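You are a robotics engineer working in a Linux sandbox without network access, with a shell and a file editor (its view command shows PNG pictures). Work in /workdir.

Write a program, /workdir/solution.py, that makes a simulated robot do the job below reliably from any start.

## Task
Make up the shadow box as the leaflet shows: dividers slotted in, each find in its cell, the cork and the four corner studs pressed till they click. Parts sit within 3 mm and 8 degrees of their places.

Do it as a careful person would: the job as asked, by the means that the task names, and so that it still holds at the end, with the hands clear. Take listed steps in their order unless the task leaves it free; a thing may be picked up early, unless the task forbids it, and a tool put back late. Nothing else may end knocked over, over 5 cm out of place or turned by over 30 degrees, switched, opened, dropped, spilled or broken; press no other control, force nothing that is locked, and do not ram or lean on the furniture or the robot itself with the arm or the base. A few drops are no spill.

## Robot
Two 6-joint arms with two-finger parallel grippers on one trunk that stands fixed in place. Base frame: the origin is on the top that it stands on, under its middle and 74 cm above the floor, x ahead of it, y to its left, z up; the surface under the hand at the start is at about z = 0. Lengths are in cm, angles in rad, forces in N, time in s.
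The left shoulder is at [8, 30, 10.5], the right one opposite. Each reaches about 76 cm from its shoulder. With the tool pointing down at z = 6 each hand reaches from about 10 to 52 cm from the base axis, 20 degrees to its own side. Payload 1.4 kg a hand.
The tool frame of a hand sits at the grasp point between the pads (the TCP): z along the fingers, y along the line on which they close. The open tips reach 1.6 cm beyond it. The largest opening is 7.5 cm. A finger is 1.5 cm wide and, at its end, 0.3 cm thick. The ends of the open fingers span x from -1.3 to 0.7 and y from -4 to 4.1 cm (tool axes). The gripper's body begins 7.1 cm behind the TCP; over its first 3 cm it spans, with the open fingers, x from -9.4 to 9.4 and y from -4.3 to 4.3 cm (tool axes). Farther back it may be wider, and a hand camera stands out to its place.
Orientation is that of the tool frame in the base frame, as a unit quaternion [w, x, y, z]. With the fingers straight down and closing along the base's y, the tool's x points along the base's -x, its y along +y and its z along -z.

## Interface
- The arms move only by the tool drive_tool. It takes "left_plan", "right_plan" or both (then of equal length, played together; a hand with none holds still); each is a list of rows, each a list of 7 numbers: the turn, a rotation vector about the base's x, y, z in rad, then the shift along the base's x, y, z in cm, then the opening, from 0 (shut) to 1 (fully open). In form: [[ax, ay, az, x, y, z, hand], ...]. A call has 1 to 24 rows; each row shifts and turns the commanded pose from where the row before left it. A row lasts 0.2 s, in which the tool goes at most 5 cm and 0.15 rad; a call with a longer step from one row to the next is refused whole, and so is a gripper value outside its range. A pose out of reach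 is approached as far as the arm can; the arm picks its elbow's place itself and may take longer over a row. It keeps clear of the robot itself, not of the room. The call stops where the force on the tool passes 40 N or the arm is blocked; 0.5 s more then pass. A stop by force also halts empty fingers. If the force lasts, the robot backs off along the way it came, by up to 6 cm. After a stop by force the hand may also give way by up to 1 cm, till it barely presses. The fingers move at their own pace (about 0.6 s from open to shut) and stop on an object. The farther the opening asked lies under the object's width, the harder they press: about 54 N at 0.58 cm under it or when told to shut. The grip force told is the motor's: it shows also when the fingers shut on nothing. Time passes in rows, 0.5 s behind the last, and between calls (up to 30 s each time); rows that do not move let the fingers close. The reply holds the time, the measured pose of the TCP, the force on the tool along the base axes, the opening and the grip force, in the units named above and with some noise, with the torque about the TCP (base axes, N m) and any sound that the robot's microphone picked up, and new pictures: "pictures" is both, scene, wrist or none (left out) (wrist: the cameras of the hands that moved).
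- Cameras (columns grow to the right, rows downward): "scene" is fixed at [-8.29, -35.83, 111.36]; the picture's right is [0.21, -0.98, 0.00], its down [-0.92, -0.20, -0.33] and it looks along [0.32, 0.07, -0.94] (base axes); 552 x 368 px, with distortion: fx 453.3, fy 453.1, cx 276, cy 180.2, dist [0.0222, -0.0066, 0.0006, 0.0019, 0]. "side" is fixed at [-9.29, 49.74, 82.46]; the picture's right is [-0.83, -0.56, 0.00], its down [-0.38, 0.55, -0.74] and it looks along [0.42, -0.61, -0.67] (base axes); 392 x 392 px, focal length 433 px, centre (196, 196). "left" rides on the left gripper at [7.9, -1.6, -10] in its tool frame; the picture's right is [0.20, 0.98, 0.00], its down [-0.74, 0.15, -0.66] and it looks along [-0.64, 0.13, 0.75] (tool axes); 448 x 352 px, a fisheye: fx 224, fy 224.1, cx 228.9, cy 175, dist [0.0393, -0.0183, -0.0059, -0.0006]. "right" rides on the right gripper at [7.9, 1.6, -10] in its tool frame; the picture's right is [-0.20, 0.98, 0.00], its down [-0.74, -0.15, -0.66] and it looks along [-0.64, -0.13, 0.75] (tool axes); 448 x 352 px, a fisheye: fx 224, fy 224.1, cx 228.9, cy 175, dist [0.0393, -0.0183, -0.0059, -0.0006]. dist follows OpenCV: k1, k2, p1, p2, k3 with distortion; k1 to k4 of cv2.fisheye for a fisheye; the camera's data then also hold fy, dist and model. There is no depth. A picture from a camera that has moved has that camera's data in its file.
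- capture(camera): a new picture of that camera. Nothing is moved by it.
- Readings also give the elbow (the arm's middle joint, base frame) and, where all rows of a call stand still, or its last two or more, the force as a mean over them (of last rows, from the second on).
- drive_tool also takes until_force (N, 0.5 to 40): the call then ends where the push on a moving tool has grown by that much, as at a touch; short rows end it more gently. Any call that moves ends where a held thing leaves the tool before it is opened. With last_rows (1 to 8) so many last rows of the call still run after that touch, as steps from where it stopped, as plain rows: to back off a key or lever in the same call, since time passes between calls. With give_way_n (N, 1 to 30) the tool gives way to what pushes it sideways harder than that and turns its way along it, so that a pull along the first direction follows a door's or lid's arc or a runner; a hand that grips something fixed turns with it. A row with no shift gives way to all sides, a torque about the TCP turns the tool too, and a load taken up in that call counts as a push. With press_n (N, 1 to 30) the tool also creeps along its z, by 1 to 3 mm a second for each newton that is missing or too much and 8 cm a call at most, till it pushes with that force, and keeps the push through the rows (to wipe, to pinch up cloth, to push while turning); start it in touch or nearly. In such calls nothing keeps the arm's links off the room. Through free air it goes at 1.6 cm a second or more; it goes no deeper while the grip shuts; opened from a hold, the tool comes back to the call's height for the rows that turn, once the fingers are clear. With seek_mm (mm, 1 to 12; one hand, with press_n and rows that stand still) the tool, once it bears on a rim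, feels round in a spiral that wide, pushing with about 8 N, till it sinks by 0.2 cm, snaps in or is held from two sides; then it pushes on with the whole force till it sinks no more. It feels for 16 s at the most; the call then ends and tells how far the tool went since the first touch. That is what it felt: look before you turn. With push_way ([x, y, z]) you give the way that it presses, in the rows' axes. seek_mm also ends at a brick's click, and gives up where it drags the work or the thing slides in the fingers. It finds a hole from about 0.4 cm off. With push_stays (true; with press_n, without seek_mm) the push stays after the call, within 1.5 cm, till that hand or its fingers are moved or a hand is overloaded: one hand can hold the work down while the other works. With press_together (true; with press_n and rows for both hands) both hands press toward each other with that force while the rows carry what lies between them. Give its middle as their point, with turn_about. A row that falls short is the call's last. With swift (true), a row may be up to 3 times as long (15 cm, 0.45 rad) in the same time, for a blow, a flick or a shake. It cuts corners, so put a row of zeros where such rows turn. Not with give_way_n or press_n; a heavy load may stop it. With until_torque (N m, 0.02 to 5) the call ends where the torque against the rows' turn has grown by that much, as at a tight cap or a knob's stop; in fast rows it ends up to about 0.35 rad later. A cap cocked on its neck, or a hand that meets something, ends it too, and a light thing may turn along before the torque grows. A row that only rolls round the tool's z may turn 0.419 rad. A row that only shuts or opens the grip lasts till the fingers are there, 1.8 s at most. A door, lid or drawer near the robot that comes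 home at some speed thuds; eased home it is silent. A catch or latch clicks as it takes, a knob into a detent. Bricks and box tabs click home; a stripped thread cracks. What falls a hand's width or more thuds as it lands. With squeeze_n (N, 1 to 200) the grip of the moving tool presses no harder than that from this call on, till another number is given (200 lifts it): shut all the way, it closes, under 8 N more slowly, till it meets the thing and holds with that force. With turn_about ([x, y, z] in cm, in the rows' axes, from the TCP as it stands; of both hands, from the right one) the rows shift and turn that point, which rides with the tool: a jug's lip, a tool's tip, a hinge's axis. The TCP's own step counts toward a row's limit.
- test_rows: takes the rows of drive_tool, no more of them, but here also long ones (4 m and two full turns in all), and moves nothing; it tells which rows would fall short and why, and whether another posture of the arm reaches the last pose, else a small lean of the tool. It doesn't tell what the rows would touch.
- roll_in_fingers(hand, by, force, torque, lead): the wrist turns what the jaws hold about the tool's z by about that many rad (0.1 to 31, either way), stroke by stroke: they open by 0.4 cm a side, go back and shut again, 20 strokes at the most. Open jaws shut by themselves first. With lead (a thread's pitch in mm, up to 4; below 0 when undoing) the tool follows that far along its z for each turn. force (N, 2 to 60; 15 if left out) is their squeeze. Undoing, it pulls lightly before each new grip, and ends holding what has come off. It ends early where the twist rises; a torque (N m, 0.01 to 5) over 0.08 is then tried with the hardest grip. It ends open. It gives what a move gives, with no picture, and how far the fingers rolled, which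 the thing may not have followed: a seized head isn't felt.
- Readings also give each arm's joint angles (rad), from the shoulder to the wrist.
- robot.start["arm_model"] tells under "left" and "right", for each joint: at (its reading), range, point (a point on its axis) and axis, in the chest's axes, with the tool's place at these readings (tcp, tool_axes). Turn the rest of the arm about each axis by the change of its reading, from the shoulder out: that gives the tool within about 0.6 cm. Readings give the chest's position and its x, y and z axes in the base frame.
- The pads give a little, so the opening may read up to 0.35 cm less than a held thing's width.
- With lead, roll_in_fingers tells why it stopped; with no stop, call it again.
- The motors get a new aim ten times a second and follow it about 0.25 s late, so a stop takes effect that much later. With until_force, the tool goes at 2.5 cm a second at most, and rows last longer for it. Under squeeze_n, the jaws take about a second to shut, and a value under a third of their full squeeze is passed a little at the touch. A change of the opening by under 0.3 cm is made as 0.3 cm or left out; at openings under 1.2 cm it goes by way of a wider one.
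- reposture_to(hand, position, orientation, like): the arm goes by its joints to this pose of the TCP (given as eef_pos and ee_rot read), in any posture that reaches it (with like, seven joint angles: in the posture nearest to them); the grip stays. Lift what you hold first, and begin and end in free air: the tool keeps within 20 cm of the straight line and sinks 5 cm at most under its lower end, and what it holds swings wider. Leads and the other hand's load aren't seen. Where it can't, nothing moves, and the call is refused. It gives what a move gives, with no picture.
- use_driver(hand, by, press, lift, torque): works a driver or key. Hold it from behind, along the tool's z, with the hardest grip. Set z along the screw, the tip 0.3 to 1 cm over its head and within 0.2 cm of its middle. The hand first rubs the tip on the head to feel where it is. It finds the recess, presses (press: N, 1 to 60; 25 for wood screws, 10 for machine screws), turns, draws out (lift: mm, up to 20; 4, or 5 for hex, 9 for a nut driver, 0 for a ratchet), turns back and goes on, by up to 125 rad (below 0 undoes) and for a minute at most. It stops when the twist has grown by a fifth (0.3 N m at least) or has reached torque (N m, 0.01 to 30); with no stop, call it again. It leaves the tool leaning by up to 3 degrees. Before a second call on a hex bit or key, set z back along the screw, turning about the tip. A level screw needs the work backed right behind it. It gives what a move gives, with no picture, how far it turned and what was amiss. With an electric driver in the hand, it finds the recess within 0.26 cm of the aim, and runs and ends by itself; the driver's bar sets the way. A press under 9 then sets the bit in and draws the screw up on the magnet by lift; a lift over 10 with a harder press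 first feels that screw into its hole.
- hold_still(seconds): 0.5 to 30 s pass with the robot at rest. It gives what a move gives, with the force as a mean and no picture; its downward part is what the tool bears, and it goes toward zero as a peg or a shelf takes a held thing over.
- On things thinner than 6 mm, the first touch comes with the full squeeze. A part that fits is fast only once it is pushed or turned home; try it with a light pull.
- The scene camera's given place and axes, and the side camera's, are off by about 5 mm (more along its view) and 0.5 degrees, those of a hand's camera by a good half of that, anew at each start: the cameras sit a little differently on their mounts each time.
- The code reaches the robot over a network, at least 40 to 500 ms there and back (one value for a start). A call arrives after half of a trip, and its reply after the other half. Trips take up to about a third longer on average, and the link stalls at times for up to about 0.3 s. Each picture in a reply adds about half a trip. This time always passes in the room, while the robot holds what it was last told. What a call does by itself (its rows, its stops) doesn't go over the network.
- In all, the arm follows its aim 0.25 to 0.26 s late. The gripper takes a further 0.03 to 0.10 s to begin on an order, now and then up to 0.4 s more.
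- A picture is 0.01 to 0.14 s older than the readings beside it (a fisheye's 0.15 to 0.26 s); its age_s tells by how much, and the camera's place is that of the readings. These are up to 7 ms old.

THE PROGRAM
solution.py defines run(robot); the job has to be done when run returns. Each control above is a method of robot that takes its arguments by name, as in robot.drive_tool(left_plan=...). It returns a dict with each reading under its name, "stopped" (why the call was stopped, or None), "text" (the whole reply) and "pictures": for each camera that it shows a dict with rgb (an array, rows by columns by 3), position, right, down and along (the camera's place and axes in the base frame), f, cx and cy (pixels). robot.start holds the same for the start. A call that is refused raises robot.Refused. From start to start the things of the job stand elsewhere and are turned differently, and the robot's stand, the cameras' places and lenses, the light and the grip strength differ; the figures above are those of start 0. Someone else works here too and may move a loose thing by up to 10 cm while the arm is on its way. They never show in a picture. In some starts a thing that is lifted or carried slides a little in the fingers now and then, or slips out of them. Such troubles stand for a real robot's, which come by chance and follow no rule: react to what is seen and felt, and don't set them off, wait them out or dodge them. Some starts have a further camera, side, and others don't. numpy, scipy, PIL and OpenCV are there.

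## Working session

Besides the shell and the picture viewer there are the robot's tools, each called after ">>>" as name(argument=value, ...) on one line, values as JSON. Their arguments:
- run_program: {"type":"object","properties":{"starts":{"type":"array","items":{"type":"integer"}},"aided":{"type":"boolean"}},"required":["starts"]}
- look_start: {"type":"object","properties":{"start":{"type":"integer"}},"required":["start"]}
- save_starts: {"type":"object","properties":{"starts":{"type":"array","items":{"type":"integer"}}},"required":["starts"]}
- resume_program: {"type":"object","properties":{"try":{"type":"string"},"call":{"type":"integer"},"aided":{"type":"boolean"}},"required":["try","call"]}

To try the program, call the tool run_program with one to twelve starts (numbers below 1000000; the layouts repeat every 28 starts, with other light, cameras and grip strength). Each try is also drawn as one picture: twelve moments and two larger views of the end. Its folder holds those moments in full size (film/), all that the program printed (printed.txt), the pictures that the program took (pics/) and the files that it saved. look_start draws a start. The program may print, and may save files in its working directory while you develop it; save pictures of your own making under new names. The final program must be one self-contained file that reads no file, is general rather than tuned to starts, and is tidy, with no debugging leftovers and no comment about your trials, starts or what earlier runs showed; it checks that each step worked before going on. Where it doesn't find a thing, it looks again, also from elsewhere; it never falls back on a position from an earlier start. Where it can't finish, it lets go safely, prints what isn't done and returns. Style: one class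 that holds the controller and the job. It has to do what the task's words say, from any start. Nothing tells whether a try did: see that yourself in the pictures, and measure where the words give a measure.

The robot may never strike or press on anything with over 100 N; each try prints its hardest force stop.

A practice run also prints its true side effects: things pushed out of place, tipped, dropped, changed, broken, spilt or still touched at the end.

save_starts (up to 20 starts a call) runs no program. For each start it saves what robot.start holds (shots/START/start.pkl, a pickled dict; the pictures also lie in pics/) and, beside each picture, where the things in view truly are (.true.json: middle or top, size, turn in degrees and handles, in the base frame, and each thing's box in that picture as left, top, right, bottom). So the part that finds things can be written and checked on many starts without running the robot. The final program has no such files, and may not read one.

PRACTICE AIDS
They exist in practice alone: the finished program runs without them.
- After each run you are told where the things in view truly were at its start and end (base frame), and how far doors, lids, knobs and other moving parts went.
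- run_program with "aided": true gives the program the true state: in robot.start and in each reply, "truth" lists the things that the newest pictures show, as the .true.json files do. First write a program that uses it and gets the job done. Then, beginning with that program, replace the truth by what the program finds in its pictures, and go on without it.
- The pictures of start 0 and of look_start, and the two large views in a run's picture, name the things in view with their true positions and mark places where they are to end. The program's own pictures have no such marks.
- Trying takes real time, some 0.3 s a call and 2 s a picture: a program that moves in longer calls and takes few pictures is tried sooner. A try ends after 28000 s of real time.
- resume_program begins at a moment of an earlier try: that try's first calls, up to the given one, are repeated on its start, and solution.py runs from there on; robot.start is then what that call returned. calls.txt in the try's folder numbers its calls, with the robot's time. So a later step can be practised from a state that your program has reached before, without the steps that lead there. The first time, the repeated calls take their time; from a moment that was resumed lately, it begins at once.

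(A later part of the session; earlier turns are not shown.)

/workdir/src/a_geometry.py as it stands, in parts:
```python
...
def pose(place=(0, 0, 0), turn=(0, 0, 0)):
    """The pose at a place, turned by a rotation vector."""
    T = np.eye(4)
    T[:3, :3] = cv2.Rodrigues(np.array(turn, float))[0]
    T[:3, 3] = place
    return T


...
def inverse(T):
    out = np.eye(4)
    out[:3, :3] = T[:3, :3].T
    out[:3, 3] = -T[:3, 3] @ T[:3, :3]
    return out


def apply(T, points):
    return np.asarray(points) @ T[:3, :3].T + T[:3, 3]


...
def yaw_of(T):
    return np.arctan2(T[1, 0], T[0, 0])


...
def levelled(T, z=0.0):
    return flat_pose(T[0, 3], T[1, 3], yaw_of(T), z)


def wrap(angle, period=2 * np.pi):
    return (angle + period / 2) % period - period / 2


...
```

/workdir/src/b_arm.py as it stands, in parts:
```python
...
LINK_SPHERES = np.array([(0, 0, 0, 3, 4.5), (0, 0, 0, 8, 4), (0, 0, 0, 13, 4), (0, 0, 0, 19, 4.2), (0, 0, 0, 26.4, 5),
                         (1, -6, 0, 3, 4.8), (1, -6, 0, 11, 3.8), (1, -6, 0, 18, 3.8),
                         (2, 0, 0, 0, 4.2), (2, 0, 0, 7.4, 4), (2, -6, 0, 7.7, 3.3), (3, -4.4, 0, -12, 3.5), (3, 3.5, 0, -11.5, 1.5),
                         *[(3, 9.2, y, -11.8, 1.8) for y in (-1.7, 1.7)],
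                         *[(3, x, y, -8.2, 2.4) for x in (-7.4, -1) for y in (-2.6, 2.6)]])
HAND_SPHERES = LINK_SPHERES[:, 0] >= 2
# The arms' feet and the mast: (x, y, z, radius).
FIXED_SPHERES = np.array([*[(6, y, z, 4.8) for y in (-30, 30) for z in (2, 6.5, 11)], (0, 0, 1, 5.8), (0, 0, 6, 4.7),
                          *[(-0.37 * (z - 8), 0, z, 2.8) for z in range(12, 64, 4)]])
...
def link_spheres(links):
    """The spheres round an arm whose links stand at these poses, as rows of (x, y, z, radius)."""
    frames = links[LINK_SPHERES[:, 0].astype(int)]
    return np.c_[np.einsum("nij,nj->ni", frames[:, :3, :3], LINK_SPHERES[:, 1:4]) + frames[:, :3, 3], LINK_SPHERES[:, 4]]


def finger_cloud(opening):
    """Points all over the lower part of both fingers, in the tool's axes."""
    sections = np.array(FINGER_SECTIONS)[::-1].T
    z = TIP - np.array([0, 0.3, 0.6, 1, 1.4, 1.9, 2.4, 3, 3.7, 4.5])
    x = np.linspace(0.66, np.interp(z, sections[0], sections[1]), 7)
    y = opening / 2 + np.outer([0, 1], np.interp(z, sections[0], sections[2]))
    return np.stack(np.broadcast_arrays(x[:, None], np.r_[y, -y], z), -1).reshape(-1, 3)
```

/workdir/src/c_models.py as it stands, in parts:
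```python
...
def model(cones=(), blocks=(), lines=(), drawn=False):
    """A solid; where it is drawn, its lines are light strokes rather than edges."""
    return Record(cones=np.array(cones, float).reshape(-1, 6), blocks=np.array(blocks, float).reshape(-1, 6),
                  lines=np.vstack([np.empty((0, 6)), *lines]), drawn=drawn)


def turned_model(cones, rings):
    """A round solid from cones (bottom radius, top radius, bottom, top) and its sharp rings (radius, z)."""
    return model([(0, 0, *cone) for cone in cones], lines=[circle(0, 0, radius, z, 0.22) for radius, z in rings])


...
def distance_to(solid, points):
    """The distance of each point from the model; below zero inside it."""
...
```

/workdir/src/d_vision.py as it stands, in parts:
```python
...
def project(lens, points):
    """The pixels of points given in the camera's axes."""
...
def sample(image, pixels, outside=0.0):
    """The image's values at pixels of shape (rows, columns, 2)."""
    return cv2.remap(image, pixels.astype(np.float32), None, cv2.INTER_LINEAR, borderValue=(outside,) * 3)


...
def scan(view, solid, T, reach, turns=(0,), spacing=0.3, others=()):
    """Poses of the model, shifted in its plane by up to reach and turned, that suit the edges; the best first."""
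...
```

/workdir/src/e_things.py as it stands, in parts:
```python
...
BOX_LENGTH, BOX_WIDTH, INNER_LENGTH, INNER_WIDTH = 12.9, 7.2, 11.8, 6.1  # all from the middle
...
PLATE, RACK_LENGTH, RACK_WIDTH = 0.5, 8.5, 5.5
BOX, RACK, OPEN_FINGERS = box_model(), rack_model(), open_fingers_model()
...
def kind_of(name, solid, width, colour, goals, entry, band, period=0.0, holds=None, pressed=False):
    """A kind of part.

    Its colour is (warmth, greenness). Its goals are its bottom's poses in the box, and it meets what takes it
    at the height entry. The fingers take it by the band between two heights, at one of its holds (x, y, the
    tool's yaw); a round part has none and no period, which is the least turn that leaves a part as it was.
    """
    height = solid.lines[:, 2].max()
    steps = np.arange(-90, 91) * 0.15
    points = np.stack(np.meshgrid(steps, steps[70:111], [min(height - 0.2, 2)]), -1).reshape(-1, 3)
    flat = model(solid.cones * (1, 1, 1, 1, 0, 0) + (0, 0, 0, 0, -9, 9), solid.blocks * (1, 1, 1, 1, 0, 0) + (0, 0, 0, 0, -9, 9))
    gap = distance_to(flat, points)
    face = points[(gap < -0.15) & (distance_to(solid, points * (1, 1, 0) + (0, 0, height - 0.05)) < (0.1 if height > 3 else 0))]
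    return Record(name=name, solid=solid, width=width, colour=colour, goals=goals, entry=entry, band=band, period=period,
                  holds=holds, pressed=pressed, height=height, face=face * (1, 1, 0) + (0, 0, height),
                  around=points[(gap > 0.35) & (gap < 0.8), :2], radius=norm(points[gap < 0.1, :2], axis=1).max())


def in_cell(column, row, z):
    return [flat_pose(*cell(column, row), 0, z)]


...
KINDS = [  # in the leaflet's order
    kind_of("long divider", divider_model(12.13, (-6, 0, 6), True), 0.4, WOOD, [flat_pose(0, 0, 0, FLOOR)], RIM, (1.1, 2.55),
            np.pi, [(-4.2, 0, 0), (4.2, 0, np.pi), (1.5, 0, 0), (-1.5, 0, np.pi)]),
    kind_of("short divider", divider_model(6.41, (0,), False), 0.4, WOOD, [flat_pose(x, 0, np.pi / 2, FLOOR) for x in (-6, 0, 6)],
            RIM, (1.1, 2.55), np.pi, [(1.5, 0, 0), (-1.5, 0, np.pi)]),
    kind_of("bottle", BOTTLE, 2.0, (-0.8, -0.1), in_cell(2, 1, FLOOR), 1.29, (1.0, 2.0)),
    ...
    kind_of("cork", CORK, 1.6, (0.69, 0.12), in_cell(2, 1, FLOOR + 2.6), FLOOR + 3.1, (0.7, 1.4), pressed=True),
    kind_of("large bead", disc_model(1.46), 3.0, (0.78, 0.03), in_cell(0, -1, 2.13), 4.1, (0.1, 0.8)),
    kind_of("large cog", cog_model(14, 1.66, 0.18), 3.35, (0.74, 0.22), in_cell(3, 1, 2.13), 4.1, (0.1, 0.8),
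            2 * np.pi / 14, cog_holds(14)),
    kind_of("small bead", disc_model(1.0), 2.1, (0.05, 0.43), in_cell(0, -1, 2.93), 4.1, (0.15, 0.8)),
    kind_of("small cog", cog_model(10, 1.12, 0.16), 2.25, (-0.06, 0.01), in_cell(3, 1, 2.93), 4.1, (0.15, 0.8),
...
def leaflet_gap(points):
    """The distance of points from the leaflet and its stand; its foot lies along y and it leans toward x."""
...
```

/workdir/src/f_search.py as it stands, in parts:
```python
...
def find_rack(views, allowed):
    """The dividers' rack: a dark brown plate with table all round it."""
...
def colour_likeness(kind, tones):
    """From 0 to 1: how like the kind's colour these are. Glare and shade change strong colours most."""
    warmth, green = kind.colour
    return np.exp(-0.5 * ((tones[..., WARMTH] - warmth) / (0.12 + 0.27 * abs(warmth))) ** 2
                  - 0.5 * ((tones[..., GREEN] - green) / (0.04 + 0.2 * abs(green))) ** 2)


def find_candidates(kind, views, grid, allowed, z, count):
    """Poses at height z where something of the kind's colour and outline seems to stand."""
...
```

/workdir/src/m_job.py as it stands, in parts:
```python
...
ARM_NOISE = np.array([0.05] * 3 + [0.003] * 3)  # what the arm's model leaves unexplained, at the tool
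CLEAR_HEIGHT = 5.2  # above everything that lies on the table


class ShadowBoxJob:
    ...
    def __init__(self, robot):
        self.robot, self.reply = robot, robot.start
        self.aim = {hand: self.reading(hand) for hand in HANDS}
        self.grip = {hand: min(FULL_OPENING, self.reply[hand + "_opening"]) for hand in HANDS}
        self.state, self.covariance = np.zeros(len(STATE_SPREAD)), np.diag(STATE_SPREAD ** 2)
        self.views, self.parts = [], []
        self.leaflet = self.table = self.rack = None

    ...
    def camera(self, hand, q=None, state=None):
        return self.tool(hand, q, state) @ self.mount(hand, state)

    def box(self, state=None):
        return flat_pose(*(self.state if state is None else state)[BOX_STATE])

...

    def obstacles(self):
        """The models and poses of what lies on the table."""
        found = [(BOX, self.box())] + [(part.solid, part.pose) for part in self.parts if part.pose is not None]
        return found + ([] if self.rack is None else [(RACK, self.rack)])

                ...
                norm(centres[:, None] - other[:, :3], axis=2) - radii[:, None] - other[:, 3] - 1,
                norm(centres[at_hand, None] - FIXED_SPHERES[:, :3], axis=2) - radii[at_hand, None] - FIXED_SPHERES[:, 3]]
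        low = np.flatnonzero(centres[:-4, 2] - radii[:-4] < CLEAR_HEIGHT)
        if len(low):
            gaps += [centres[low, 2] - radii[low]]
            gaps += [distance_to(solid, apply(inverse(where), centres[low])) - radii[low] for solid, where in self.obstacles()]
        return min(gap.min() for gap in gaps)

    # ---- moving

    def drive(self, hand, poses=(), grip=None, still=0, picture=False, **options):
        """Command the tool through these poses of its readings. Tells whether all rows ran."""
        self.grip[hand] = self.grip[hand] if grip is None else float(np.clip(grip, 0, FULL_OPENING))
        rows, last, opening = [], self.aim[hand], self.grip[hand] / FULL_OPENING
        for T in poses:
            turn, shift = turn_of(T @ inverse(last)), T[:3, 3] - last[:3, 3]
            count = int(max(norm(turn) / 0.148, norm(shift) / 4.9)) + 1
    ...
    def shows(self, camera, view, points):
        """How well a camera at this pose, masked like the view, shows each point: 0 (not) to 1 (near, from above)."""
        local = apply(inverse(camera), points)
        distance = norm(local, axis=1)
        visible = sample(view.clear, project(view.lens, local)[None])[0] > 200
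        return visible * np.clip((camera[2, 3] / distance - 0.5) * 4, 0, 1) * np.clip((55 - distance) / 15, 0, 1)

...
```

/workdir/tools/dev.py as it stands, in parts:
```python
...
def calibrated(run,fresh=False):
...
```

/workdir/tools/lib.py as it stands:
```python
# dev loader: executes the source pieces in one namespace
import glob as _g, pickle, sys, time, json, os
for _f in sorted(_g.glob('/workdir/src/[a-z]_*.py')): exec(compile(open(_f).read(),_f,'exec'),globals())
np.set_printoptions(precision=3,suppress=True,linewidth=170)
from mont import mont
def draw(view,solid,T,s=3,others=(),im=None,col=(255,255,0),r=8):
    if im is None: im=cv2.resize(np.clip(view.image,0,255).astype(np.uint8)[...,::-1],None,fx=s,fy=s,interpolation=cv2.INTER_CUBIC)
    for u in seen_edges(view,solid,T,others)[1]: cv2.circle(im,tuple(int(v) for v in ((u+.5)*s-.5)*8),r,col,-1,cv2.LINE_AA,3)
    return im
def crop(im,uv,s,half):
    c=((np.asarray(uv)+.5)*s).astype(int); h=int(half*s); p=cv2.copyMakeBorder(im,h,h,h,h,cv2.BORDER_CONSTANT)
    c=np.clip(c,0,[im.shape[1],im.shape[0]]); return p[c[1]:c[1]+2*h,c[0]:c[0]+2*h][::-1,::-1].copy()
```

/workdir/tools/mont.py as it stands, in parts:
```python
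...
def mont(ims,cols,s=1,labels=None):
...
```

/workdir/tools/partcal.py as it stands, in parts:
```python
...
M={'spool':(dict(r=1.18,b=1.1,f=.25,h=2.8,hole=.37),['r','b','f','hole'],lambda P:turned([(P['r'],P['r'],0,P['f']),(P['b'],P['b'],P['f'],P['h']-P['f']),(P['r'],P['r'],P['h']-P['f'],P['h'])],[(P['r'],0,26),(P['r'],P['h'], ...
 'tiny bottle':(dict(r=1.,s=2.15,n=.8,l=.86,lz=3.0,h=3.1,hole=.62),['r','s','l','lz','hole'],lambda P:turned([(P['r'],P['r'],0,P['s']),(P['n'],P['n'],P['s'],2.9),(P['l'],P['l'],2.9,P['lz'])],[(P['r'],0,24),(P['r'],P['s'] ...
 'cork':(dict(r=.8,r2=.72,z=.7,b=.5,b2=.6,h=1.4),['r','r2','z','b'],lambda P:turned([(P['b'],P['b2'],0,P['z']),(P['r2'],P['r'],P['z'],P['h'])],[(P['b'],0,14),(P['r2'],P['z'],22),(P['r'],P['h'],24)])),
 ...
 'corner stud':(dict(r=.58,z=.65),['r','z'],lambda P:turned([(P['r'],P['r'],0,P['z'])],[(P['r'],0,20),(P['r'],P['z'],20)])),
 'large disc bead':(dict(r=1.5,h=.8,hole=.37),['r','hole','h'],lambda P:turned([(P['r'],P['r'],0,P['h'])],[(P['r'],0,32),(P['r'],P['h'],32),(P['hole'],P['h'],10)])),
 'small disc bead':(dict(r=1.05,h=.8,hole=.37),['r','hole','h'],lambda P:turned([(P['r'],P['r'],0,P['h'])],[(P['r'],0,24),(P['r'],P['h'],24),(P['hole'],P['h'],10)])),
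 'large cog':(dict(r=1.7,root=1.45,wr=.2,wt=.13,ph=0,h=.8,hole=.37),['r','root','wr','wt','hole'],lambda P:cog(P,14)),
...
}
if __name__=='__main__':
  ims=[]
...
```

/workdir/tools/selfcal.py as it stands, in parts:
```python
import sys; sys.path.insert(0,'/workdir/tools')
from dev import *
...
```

```bash
cd /workdir; mkdir -p build; python - <<'EOF'
p='tools/lib.py'; s=open(p).read()
s=s.replace("for _f in sorted(_g.glob('/workdir/src/[a-z]_*.py')): exec(compile(open(_f).read(),_f,'exec'),globals())","""import hashlib as _h
_src=''.join(open(_f).read() for _f in sorted(_g.glob('/workdir/src/[a-z]_*.py'))) if not os.environ.get('SRC') else open(os.environ['SRC']).read()
_f='/workdir/build/all_%s.py'%_h.md5(_src.encode()).hexdigest()[:6]
if not os.path.exists(_f): open(_f,'w').write(_src)
exec(compile(_src,_f,'exec'),globals()); SOURCE=_f""")
open(p,'w').write(s)
p='src/e_things.py'; s=open(p).read()
a=s.index('    height = solid.lines[:, 2].max()'); b=s.index('def in_cell')
s=s[:a]+'''    height = solid.lines[:, 2].max()
    steps = np.arange(-90, 91) * 0.15
    plane = np.stack(np.meshgrid(steps, steps[70:111], [0]), -1).reshape(-1, 3)
    gap = distance_to(model(*(np.c_[each[:, :4], [(-9, 9)] * len(each) or np.empty((0, 2))] for each in (solid.cones, solid.blocks))), plane)
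    return Record(name=name, solid=solid, width=width, colour=colour, goals=goals, entry=entry, band=band, period=period,
                  holds=holds, pressed=pressed, height=height, radius=norm(plane[gap < 0.1], axis=1).max(),
                  face=plane[gap < -min(0.3, 0.35 * width)] + (0, 0, height), around=plane[(gap > 0.35) & (gap < 0.8), :2])


'''+s[b:]
s=s.replace('''    gap = distance_to(model(*(np.c_[each[:, :4], [(-9, 9)] * len(each) or np.empty((0, 2))] for each in (solid.cones, solid.blocks))), plane)
''','''    tall = (0, 0, 0, 0, -9, 9)
    gap = distance_to(model(solid.cones + tall, solid.blocks + tall), plane)
''')
open(p,'w').write(s)

p='src/m_job.py'; s=open(p).read()
a=s.index('    def obstacles(self)'); b=s.index('    # ---- moving')
s=s[:a]+'''    def place_of(self, part):
        """Where a part stands, loose or in the box; None while it is held or not found."""
        return part.pose if part.seat is None else self.box() @ part.seat

    def obstacles(self, but=None):
        """The models and poses of what lies on the table."""
        found = [(BOX, self.box()), (RACK, self.rack)] + [(part.kind.solid, self.place_of(part)) for part in self.parts if part is not but]
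        return [(solid, where) for solid, where in found if where is not None]

    def gap_to_things(self, points, but=None):
        """Each point's distance from the nearest thing on the table, up to a few cm."""
        gaps = np.full(len(points), 6.0)
        for solid, where in self.obstacles(but):
            local = apply(inverse(where), points)
            if norm(local, axis=1).min() < solid.reach + 6:
                gaps = np.minimum(gaps, distance_to(solid, local))
        return gaps

    def clearance(self, hand, q):
        """The arm's least distance from the leaflet, the table's edge, the rest of the robot and things below."""
        links = self.links(hand, q)
        arm = link_spheres(links)
        spheres = np.vstack([arm, np.c_[apply(links[3], FINGER_SPHERES[:, :3]), FINGER_SPHERES[:, 3]]])
        centres, radii = spheres[:, :3], spheres[:, 3]
        at_hand = np.r_[HAND_SPHERES, [True] * len(FINGER_SPHERES)]
        gaps = [leaflet_gap(apply(inverse(self.leaflet), centres)) - radii - 1,
                (self.table[:, 2] - centres[:, :2] @ self.table[:, :2].T).min(1) - radii,
                sphere_gaps(spheres, link_spheres(self.links(HANDS[hand == "left"]))) - 1,
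                sphere_gaps(spheres[at_hand], np.vstack([FIXED_SPHERES, arm[LINK_SPHERES[:, 0] == 0]]))]
        low = arm[arm[:, 2] - arm[:, 3] < CLEAR_HEIGHT]
        if len(low):
            gaps.append(np.minimum(low[:, 2], self.gap_to_things(low[:, :3])) - low[:, 3])
        return min(gap.min() for gap in gaps)

'''+s[b:]
s=s.replace('''        self.views, self.parts = [], []
''','''        self.views = []
        self.parts = [Record(kind=kind, pose=None, seat=None) for kind in KINDS for _ in kind.goals]
''')
open(p,'w').write(s)
p='src/b_arm.py'; s=open(p).read()
s=s.replace("HAND_SPHERES = LINK_SPHERES[:, 0] >= 2\n","HAND_SPHERES = LINK_SPHERES[:, 0] >= 2\nFINGER_SPHERES = np.array([(x, y, z, radius) for y in (-1.7, 1.7) for x, z, radius in ((0, 0.3, 1.2), (-0.8, -3.2, 2.5), (-4, -5.2, 2.8))])\n")
s=s.replace('''def finger_cloud(''','''def sphere_gaps(some, others):
    return norm(some[:, None, :3] - others[:, :3], axis=2) - some[:, 3:] - others[:, 3]


def finger_cloud(''')
open(p,'w').write(s)
p='src/c_models.py'; s=open(p).read()
a=s.index('    return Record(cones=np.array(cones'); b=s.index('def turned_model')
s=s[:a]+'''    cones, blocks = np.array(cones, float).reshape(-1, 6), np.array(blocks, float).reshape(-1, 6)
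    reach = max(norm(abs(piece[:2]) + piece[2:4]) for piece in [np.zeros(6), *cones, *blocks])
    return Record(cones=cones, blocks=blocks, lines=np.vstack([np.empty((0, 6)), *lines]), drawn=drawn, reach=reach)


'''+s[b:]
open(p,'w').write(s)
EOF
cat > src/n_find.py <<'EOF'
    # ---- finding the parts

    def open_table(self, spots, margin):
        """Which spots (x, y) lie on the table, at least margin from its edge, the box, the leaflet and the robot."""
        points = np.c_[spots.reshape(-1, 2), np.zeros(spots.size // 2)]
        in_box = abs(apply(inverse(self.box()), points)[:, :2]) - (BOX_LENGTH, BOX_WIDTH)
        gaps = [norm(np.maximum(in_box, 0), axis=1) + np.minimum(in_box.max(1), 0), leaflet_gap(apply(inverse(self.leaflet), points)),
                *[distance - points[:, :2] @ (x, y) for x, y, distance in self.table],
                *[norm(points[:, :2] - foot, axis=1) - 4.5 for foot in ((0, 0), (6, 30), (6, -30))]]
        return (np.min(gaps, 0) > margin).reshape(spots.shape[:-1])

    def ground(self, kind, where):
        """The height of what a part stands on there: the rack's plate or the table."""
        on_rack = distance_to(RACK, apply(inverse(self.rack) @ levelled(where, 0.25), kind.face * (1, 1, 0)))
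        return PLATE * (np.mean(on_rack < 0) > 0.25)

    def others_in(self, view, but=None):
        """The models that may hide something in a view, with their poses in the camera's axes."""
        return [(solid, inverse(view.camera) @ where) for solid, where in self.obstacles(but) if solid is not RACK]

    def measure(self, part, view, where, reach, turn=0.0):
        """Fit a part that stands within reach of a pose, turned by up to turn. The rating goes from 0 to 1."""
        kind, expected = part.kind, inverse(view.camera) @ where
        others = [(solid, T) for solid, T in self.others_in(view, part)
                  if kind.radius + reach > 0 and 1 < norm(T[:3, 3] - expected[:3, 3]) < solid.reach + kind.radius + 6]
        turns = np.linspace(-1, 1, 2 * round(min(turn, kind.period / 2) * kind.radius / 0.2) + 1) * min(turn, kind.period / 2)
        spread = [0.5, 0.5, 0.15, 0.008, 0.008, 0.1 if kind.period else 1e-4]
        starts = scan(view, kind.solid, expected, reach, turns if len(turns) > 1 else [0], 0.15, others)[:3]
        fits = [fit(view, kind.solid, start, spread, (2.5, 2, 2, 1.5), others=others) for start in starts]
        for found in fits:
            pixels = project(view.lens, apply(found.pose, kind.face))[None]
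            shown = sample(view.clear, pixels)[0] > 200
            colour = colour_likeness(kind, np.median(sample(view.tones, pixels)[0, shown], 0)) if shown.any() else 0
            found.rating = found.share * min(1.0, 1.6 * colour ** 0.5) * min(1.0, 2.5 * shown.mean())
            found.place = view.camera @ found.pose
        return max(fits, key=lambda found: found.rating, default=Record(rating=0.0, place=where))

    def sights_of(self, kind, where, views):
        """The views that show a part at this pose, the best first."""
        points = apply(where, np.c_[kind.around[::7], kind.around[::7, 0] * 0 + kind.height / 2])
        rated = [(self.shows(view.camera, view, points).mean() ** 2 / norm(view.camera[:3, 3] - where[:3, 3]), view) for view in views]
        return [view for merit, view in sorted(rated, key=lambda pair: -pair[0]) if merit > 0.003]

    def search(self, parts, views, centre=None, reach=13.0):
        """Look for these parts of one kind in the views, round a place or all over. Returns those not found."""
        kind = parts[0].kind
        if centre is None:
            grid = np.stack(np.meshgrid(np.arange(-12, 76, 0.3), np.arange(-86, 86, 0.3), indexing="ij"), -1)
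        else:
            steps = np.arange(-reach - kind.radius, reach + kind.radius, 0.3)
            grid = np.stack(np.meshgrid(steps, steps, indexing="ij"), -1) + centre[:2, 3]
        earlier = [part.pose for part in parts]
        for part in parts:
            part.pose = None
        rated = []
        standing = PLATE * (kind.width < 1)
        for where in find_candidates(kind, views, grid, self.open_table(grid, 0), standing, 3 * len(parts) + 4):
            where = levelled(where, self.ground(kind, where))
            found = [self.measure(parts[0], view, where, 1.2 + kind.radius / 8, np.pi if kind.radius < 3 else 0.05)
                     for view in self.sights_of(kind, where, views)[:3]]
            if found:
                best = max(found, key=lambda each: each.rating)
                agreeing = [each.rating for each in found if norm(each.place[:2, 3] - best.place[:2, 3]) < 1]
                rated.append(((best.rating + sum(agreeing) / len(found)) / 2, levelled(best.place, where[2, 3])))
        missing = list(zip(parts, earlier))
        for rating, where in sorted(rated, key=lambda pair: -pair[0]):
            body = apply(where, kind.face * (1, 1, 0.5))
            if missing and rating > FOUND and np.mean(self.gap_to_things(body) < 0) < 0.15:
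                missing.pop(0)[0].pose = where
        for part, where in missing:
            part.pose = where
        return [part for part, _ in missing]

    def take_stock(self, views):
        """Find every loose part whose place isn't known. Tells whether all are known now."""
        for kind in sorted(KINDS, key=lambda each: -each.radius):
            wanted = [part for part in self.parts if part.kind is kind and self.place_of(part) is None]
            if wanted:
                self.search(wanted, views)
        return all(self.place_of(part) is not None for part in self.parts)

EOF
python - <<'EOF'
p='/workdir/src/m_job.py'; s=open(p).read()
s=s.replace("CLEAR_HEIGHT = 5.2  # above everything that lies on the table\n","CLEAR_HEIGHT = 5.2  # above everything that lies on the table\nFOUND = 0.5  # the least rating of a part that counts as seen\n")
open(p,'w').write(s.rstrip('\n')+'\n\n')
EOF
cat > tools/findtest.py <<'EOF'
import sys; sys.path.insert(0,'/workdir/tools')
from dev import *
NAME={'tiny bottle':'bottle','large disc bead':'large bead','small disc bead':'small bead','resin mask':'mask'}
def truths(C):
    tr={}
    for c in C:
        for x in c[2].get('truth') or []: tr[(x['name'],round(x['centre'][0]),round(x['centre'][1]))]=x
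    return list(tr.values())
if __name__=='__main__':
  for run in sys.argv[1:]:
    job=calibrated(run); views=[v for v in job.views[:23] if v.hand]; t=time.process_time()
    job.rack=find_rack(views,job.open_table(GRID,4))
    import linecache
    log={}
    def tracer(fr,ev,arg):
        if fr.f_code.co_name!='search': return None
        def loc(fr,ev,arg):
            if ev=='return': log[fr.f_locals['kind'].name]=sorted([round(float(r),2) for r,_ in fr.f_locals['rated']])[::-1]
            return loc
        return loc
    sys.settrace(tracer); ok=job.take_stock(views); sys.settrace(None)
    print(run,ok,'cpu %.0f'%(time.process_time()-t),'rack',job.rack[:2,3],round(yaw_of(job.rack)/DEG)); tr=truths(job.calls); s=''
    for k in KINDS:
        e=[]
        for p in job.parts:
            if p.kind is not k: continue
            xs=[x for x in tr if NAME.get(x['name'],x['name'])==k.name]
            if p.pose is None: e.append('NONE')
            elif 'stud' in k.name: e.append('%.0f,%.0f'%tuple(p.pose[:2,3]))
            else:
                x=min(xs,key=lambda x:norm(p.pose[:2,3]-x['centre'][:2])); e.append('%.1f'%norm(p.pose[:2,3]-x['centre'][:2])+('/%.0f'%(wrap(yaw_of(p.pose)-x['yaw']*DEG,k.period)/DEG) if k.period else ''))
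        s+=f' | {k.name} '+' '.join(e)+' '+str(log[k.name][:len(k.goals)+1]).replace(' ','').replace('0.','.')
    print(s)
EOF
python tools/findtest.py 011_start0 011_start1 & python tools/findtest.py 011_start2 012_start4; wait
```

```text
011_start2 False cpu 36 rack [26. 39.] 93
 | long divider 2.1/2 [.87,.78] | short divider 2.3/3 2.1/3 2.1/3 [.94,.94,.9,.88] | bottle 1.3 [.83,.17] | teal spool 1.6 [.65,.1] | red spool 1.2 [.95,.12] | cork 1.1 [.85,.7] | large bead NONE [] | large cog 1.2/5 [.95,.11] | small bead 0.9 [.74,.19] | small cog 1.6/5 [.99,.65] | thimble 0.2 [.79,.68] | domino 0.5/3 [.97,.49] | mask NONE [.4,.25] | corner stud 31,29 46,42 45,49 16,26 [.98,.83,.79,.78,.68]
012_start4 True cpu 37 rack [24. 23.] 93
 | long divider 0.5/-1 [.94,.94] | short divider 0.5/-1 0.4/-1 0.5/-1 [.93,.91,.89,.88] | bottle 0.9 [.82,.55] | teal spool 0.8 [.9,.07] | red spool 0.7 [.9,.38] | cork 0.9 [.95,.7] | large bead 1.0 [.95,.67] | large cog 0.7/1 [.95,.38] | small bead 0.7 [.89,.1] | small cog 0.7/0 [.9,.39] | thimble 0.6 [.77,.44] | domino 0.1/-1 [.97,.55] | mask 0.3/0 [.71,.22] | corner stud 33,9 45,18 26,12 32,34 [.92,.9,.84,.82,.57]
011_start0 False cpu 35 rack [28.  8.] 93
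 | long divider 0.5/0 [.87,.64] | short divider 0.5/0 0.5/0 0.4/0 [.98,.9,.9,.68] | bottle 0.4 [.78,.12] | teal spool 0.2 [.92,.07] | red spool 0.2 [.92,.01] | cork 0.3 [.88,.59] | large bead NONE [.24,.22] | large cog 0.4/2 [.97,.32] | small bead 0.1 [.94,.02] | small cog 0.1/2 [.96,.28] | thimble 0.1 [.84,.6] | domino 0.3/0 [.87,.56] | mask 0.3/0 [.66,.32] | corner stud 6,6 47,18 27,-2 10,-12 [.86,.8,.74,.64,.58]
011_start1 False cpu 39 rack [29. 18.] 87
 | long divider 0.4/-1 [.83,.68] | short divider 0.2/-1 0.5/-1 0.4/-2 [.95,.89,.85,.77] | bottle 0.7 [.86,.1] | teal spool 0.7 [.84,.1] | red spool 1.3 [.98,.05] | cork 0.7 [.93,.69] | large bead NONE [] | large cog 1.1/0 [.86,.37] | small bead 1.0 [.92,.11] | small cog 1.5/1 [1.0,.34] | thimble 0.5 [.8,.43] | domino 0.9/-2 [.96,.49] | mask 1.2/-1 [.64,.22] | corner stud 39,7 43,19 45,-5 21,30 [.89,.82,.82,.8,.79]
```

```bash
cd /workdir; cat > /tmp/t10.py <<'EOF'
import sys; sys.path.insert(0,'/workdir/tools')
from dev import *
ims=[];lab=[]
grid = np.stack(np.meshgrid(np.arange(-12, 76, 0.3), np.arange(-86, 86, 0.3), indexing="ij"), -1)
for run,names in (('011_start1',['large bead','corner stud']),('011_start0',['corner stud']),('011_start2',['mask','thimble','cork'])):
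    job=calibrated(run); views=[v for v in job.views[:23] if v.hand]
    job.rack=find_rack(views,job.open_table(GRID,4))
    for n in names:
        part=[p for p in job.parts if p.kind.name==n][0]; k=part.kind
        for where in find_candidates(k,views,grid,job.open_table(grid,0),0,6):
            vs=job.sights_of(k,where,views)[:2]; print(n,where[:2,3],len(vs),end='; ')
            for v in vs+[None]*(2-len(vs)):
                if v is None: ims.append(np.zeros((150,150,3),np.uint8)); lab.append('%.0f,%.0f'%tuple(where[:2,3])); continue
                f=job.measure(part,v,where,1.2+k.radius/8,np.pi); T=inverse(v.camera)@f.place
                ims.append(crop(draw(v,k.solid,T,3,r=5),project(v.lens,T[:3,3]),3,25)); lab.append('%.0f,%.0f %.2f'%(*where[:2,3],f.rating))
        print()
cv2.imwrite('/workdir/v/a.png',mont(ims,12,1,lab))
EOF
python /tmp/t10.py
```

```text
large bead [-11.1 -50. ] 0; large bead [-11.1  -8. ] 0; large bead [-9.6 24.1] 0; large bead [-11.1 -28.1] 0; large bead [-11.1 -46.1] 0; large bead [-10.5 -18.8] 0; 
corner stud [33.3  7.6] 2; corner stud [42.3 19. ] 2; corner stud [44.1 -5.3] 2; corner stud [-8.1 25.9] 0; corner stud [-8.4 24.4] 0; corner stud [38.7  7.3] 2; 
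corner stud [26.7 -2. ] 2; corner stud [6.6 6.1] 2; corner stud [47.4 18.1] 2; corner stud [ 48.  -56.3] 2; corner stud [ 10.2 -11. ] 2; corner stud [ 49.8 -38.9] 1; 
mask [ 13.5 -19.1] 2; mask [  9.6 -37.4] 2; mask [  5.4 -38. ] 1; mask [ 7.8 25.6] 2; mask [ 3.9 21.7] 2; mask [-3.6 -6.8] 0; 
thimble [15.3 -1.7] 2; thimble [12.3 71.5] 0; thimble [22.2 72.7] 1; thimble [-1.8 -6.2] 1; thimble [35.4 73. ] 1; thimble [  6.3 -36.8] 1; 
cork [ 37.2 -23. ] 2; cork [23.7 44.5] 2; cork [24.3 33.4] 2; cork [-9.3 27.1] 0; cork [19.2 44.2] 2; cork [19.5 41.5] 2; 
```

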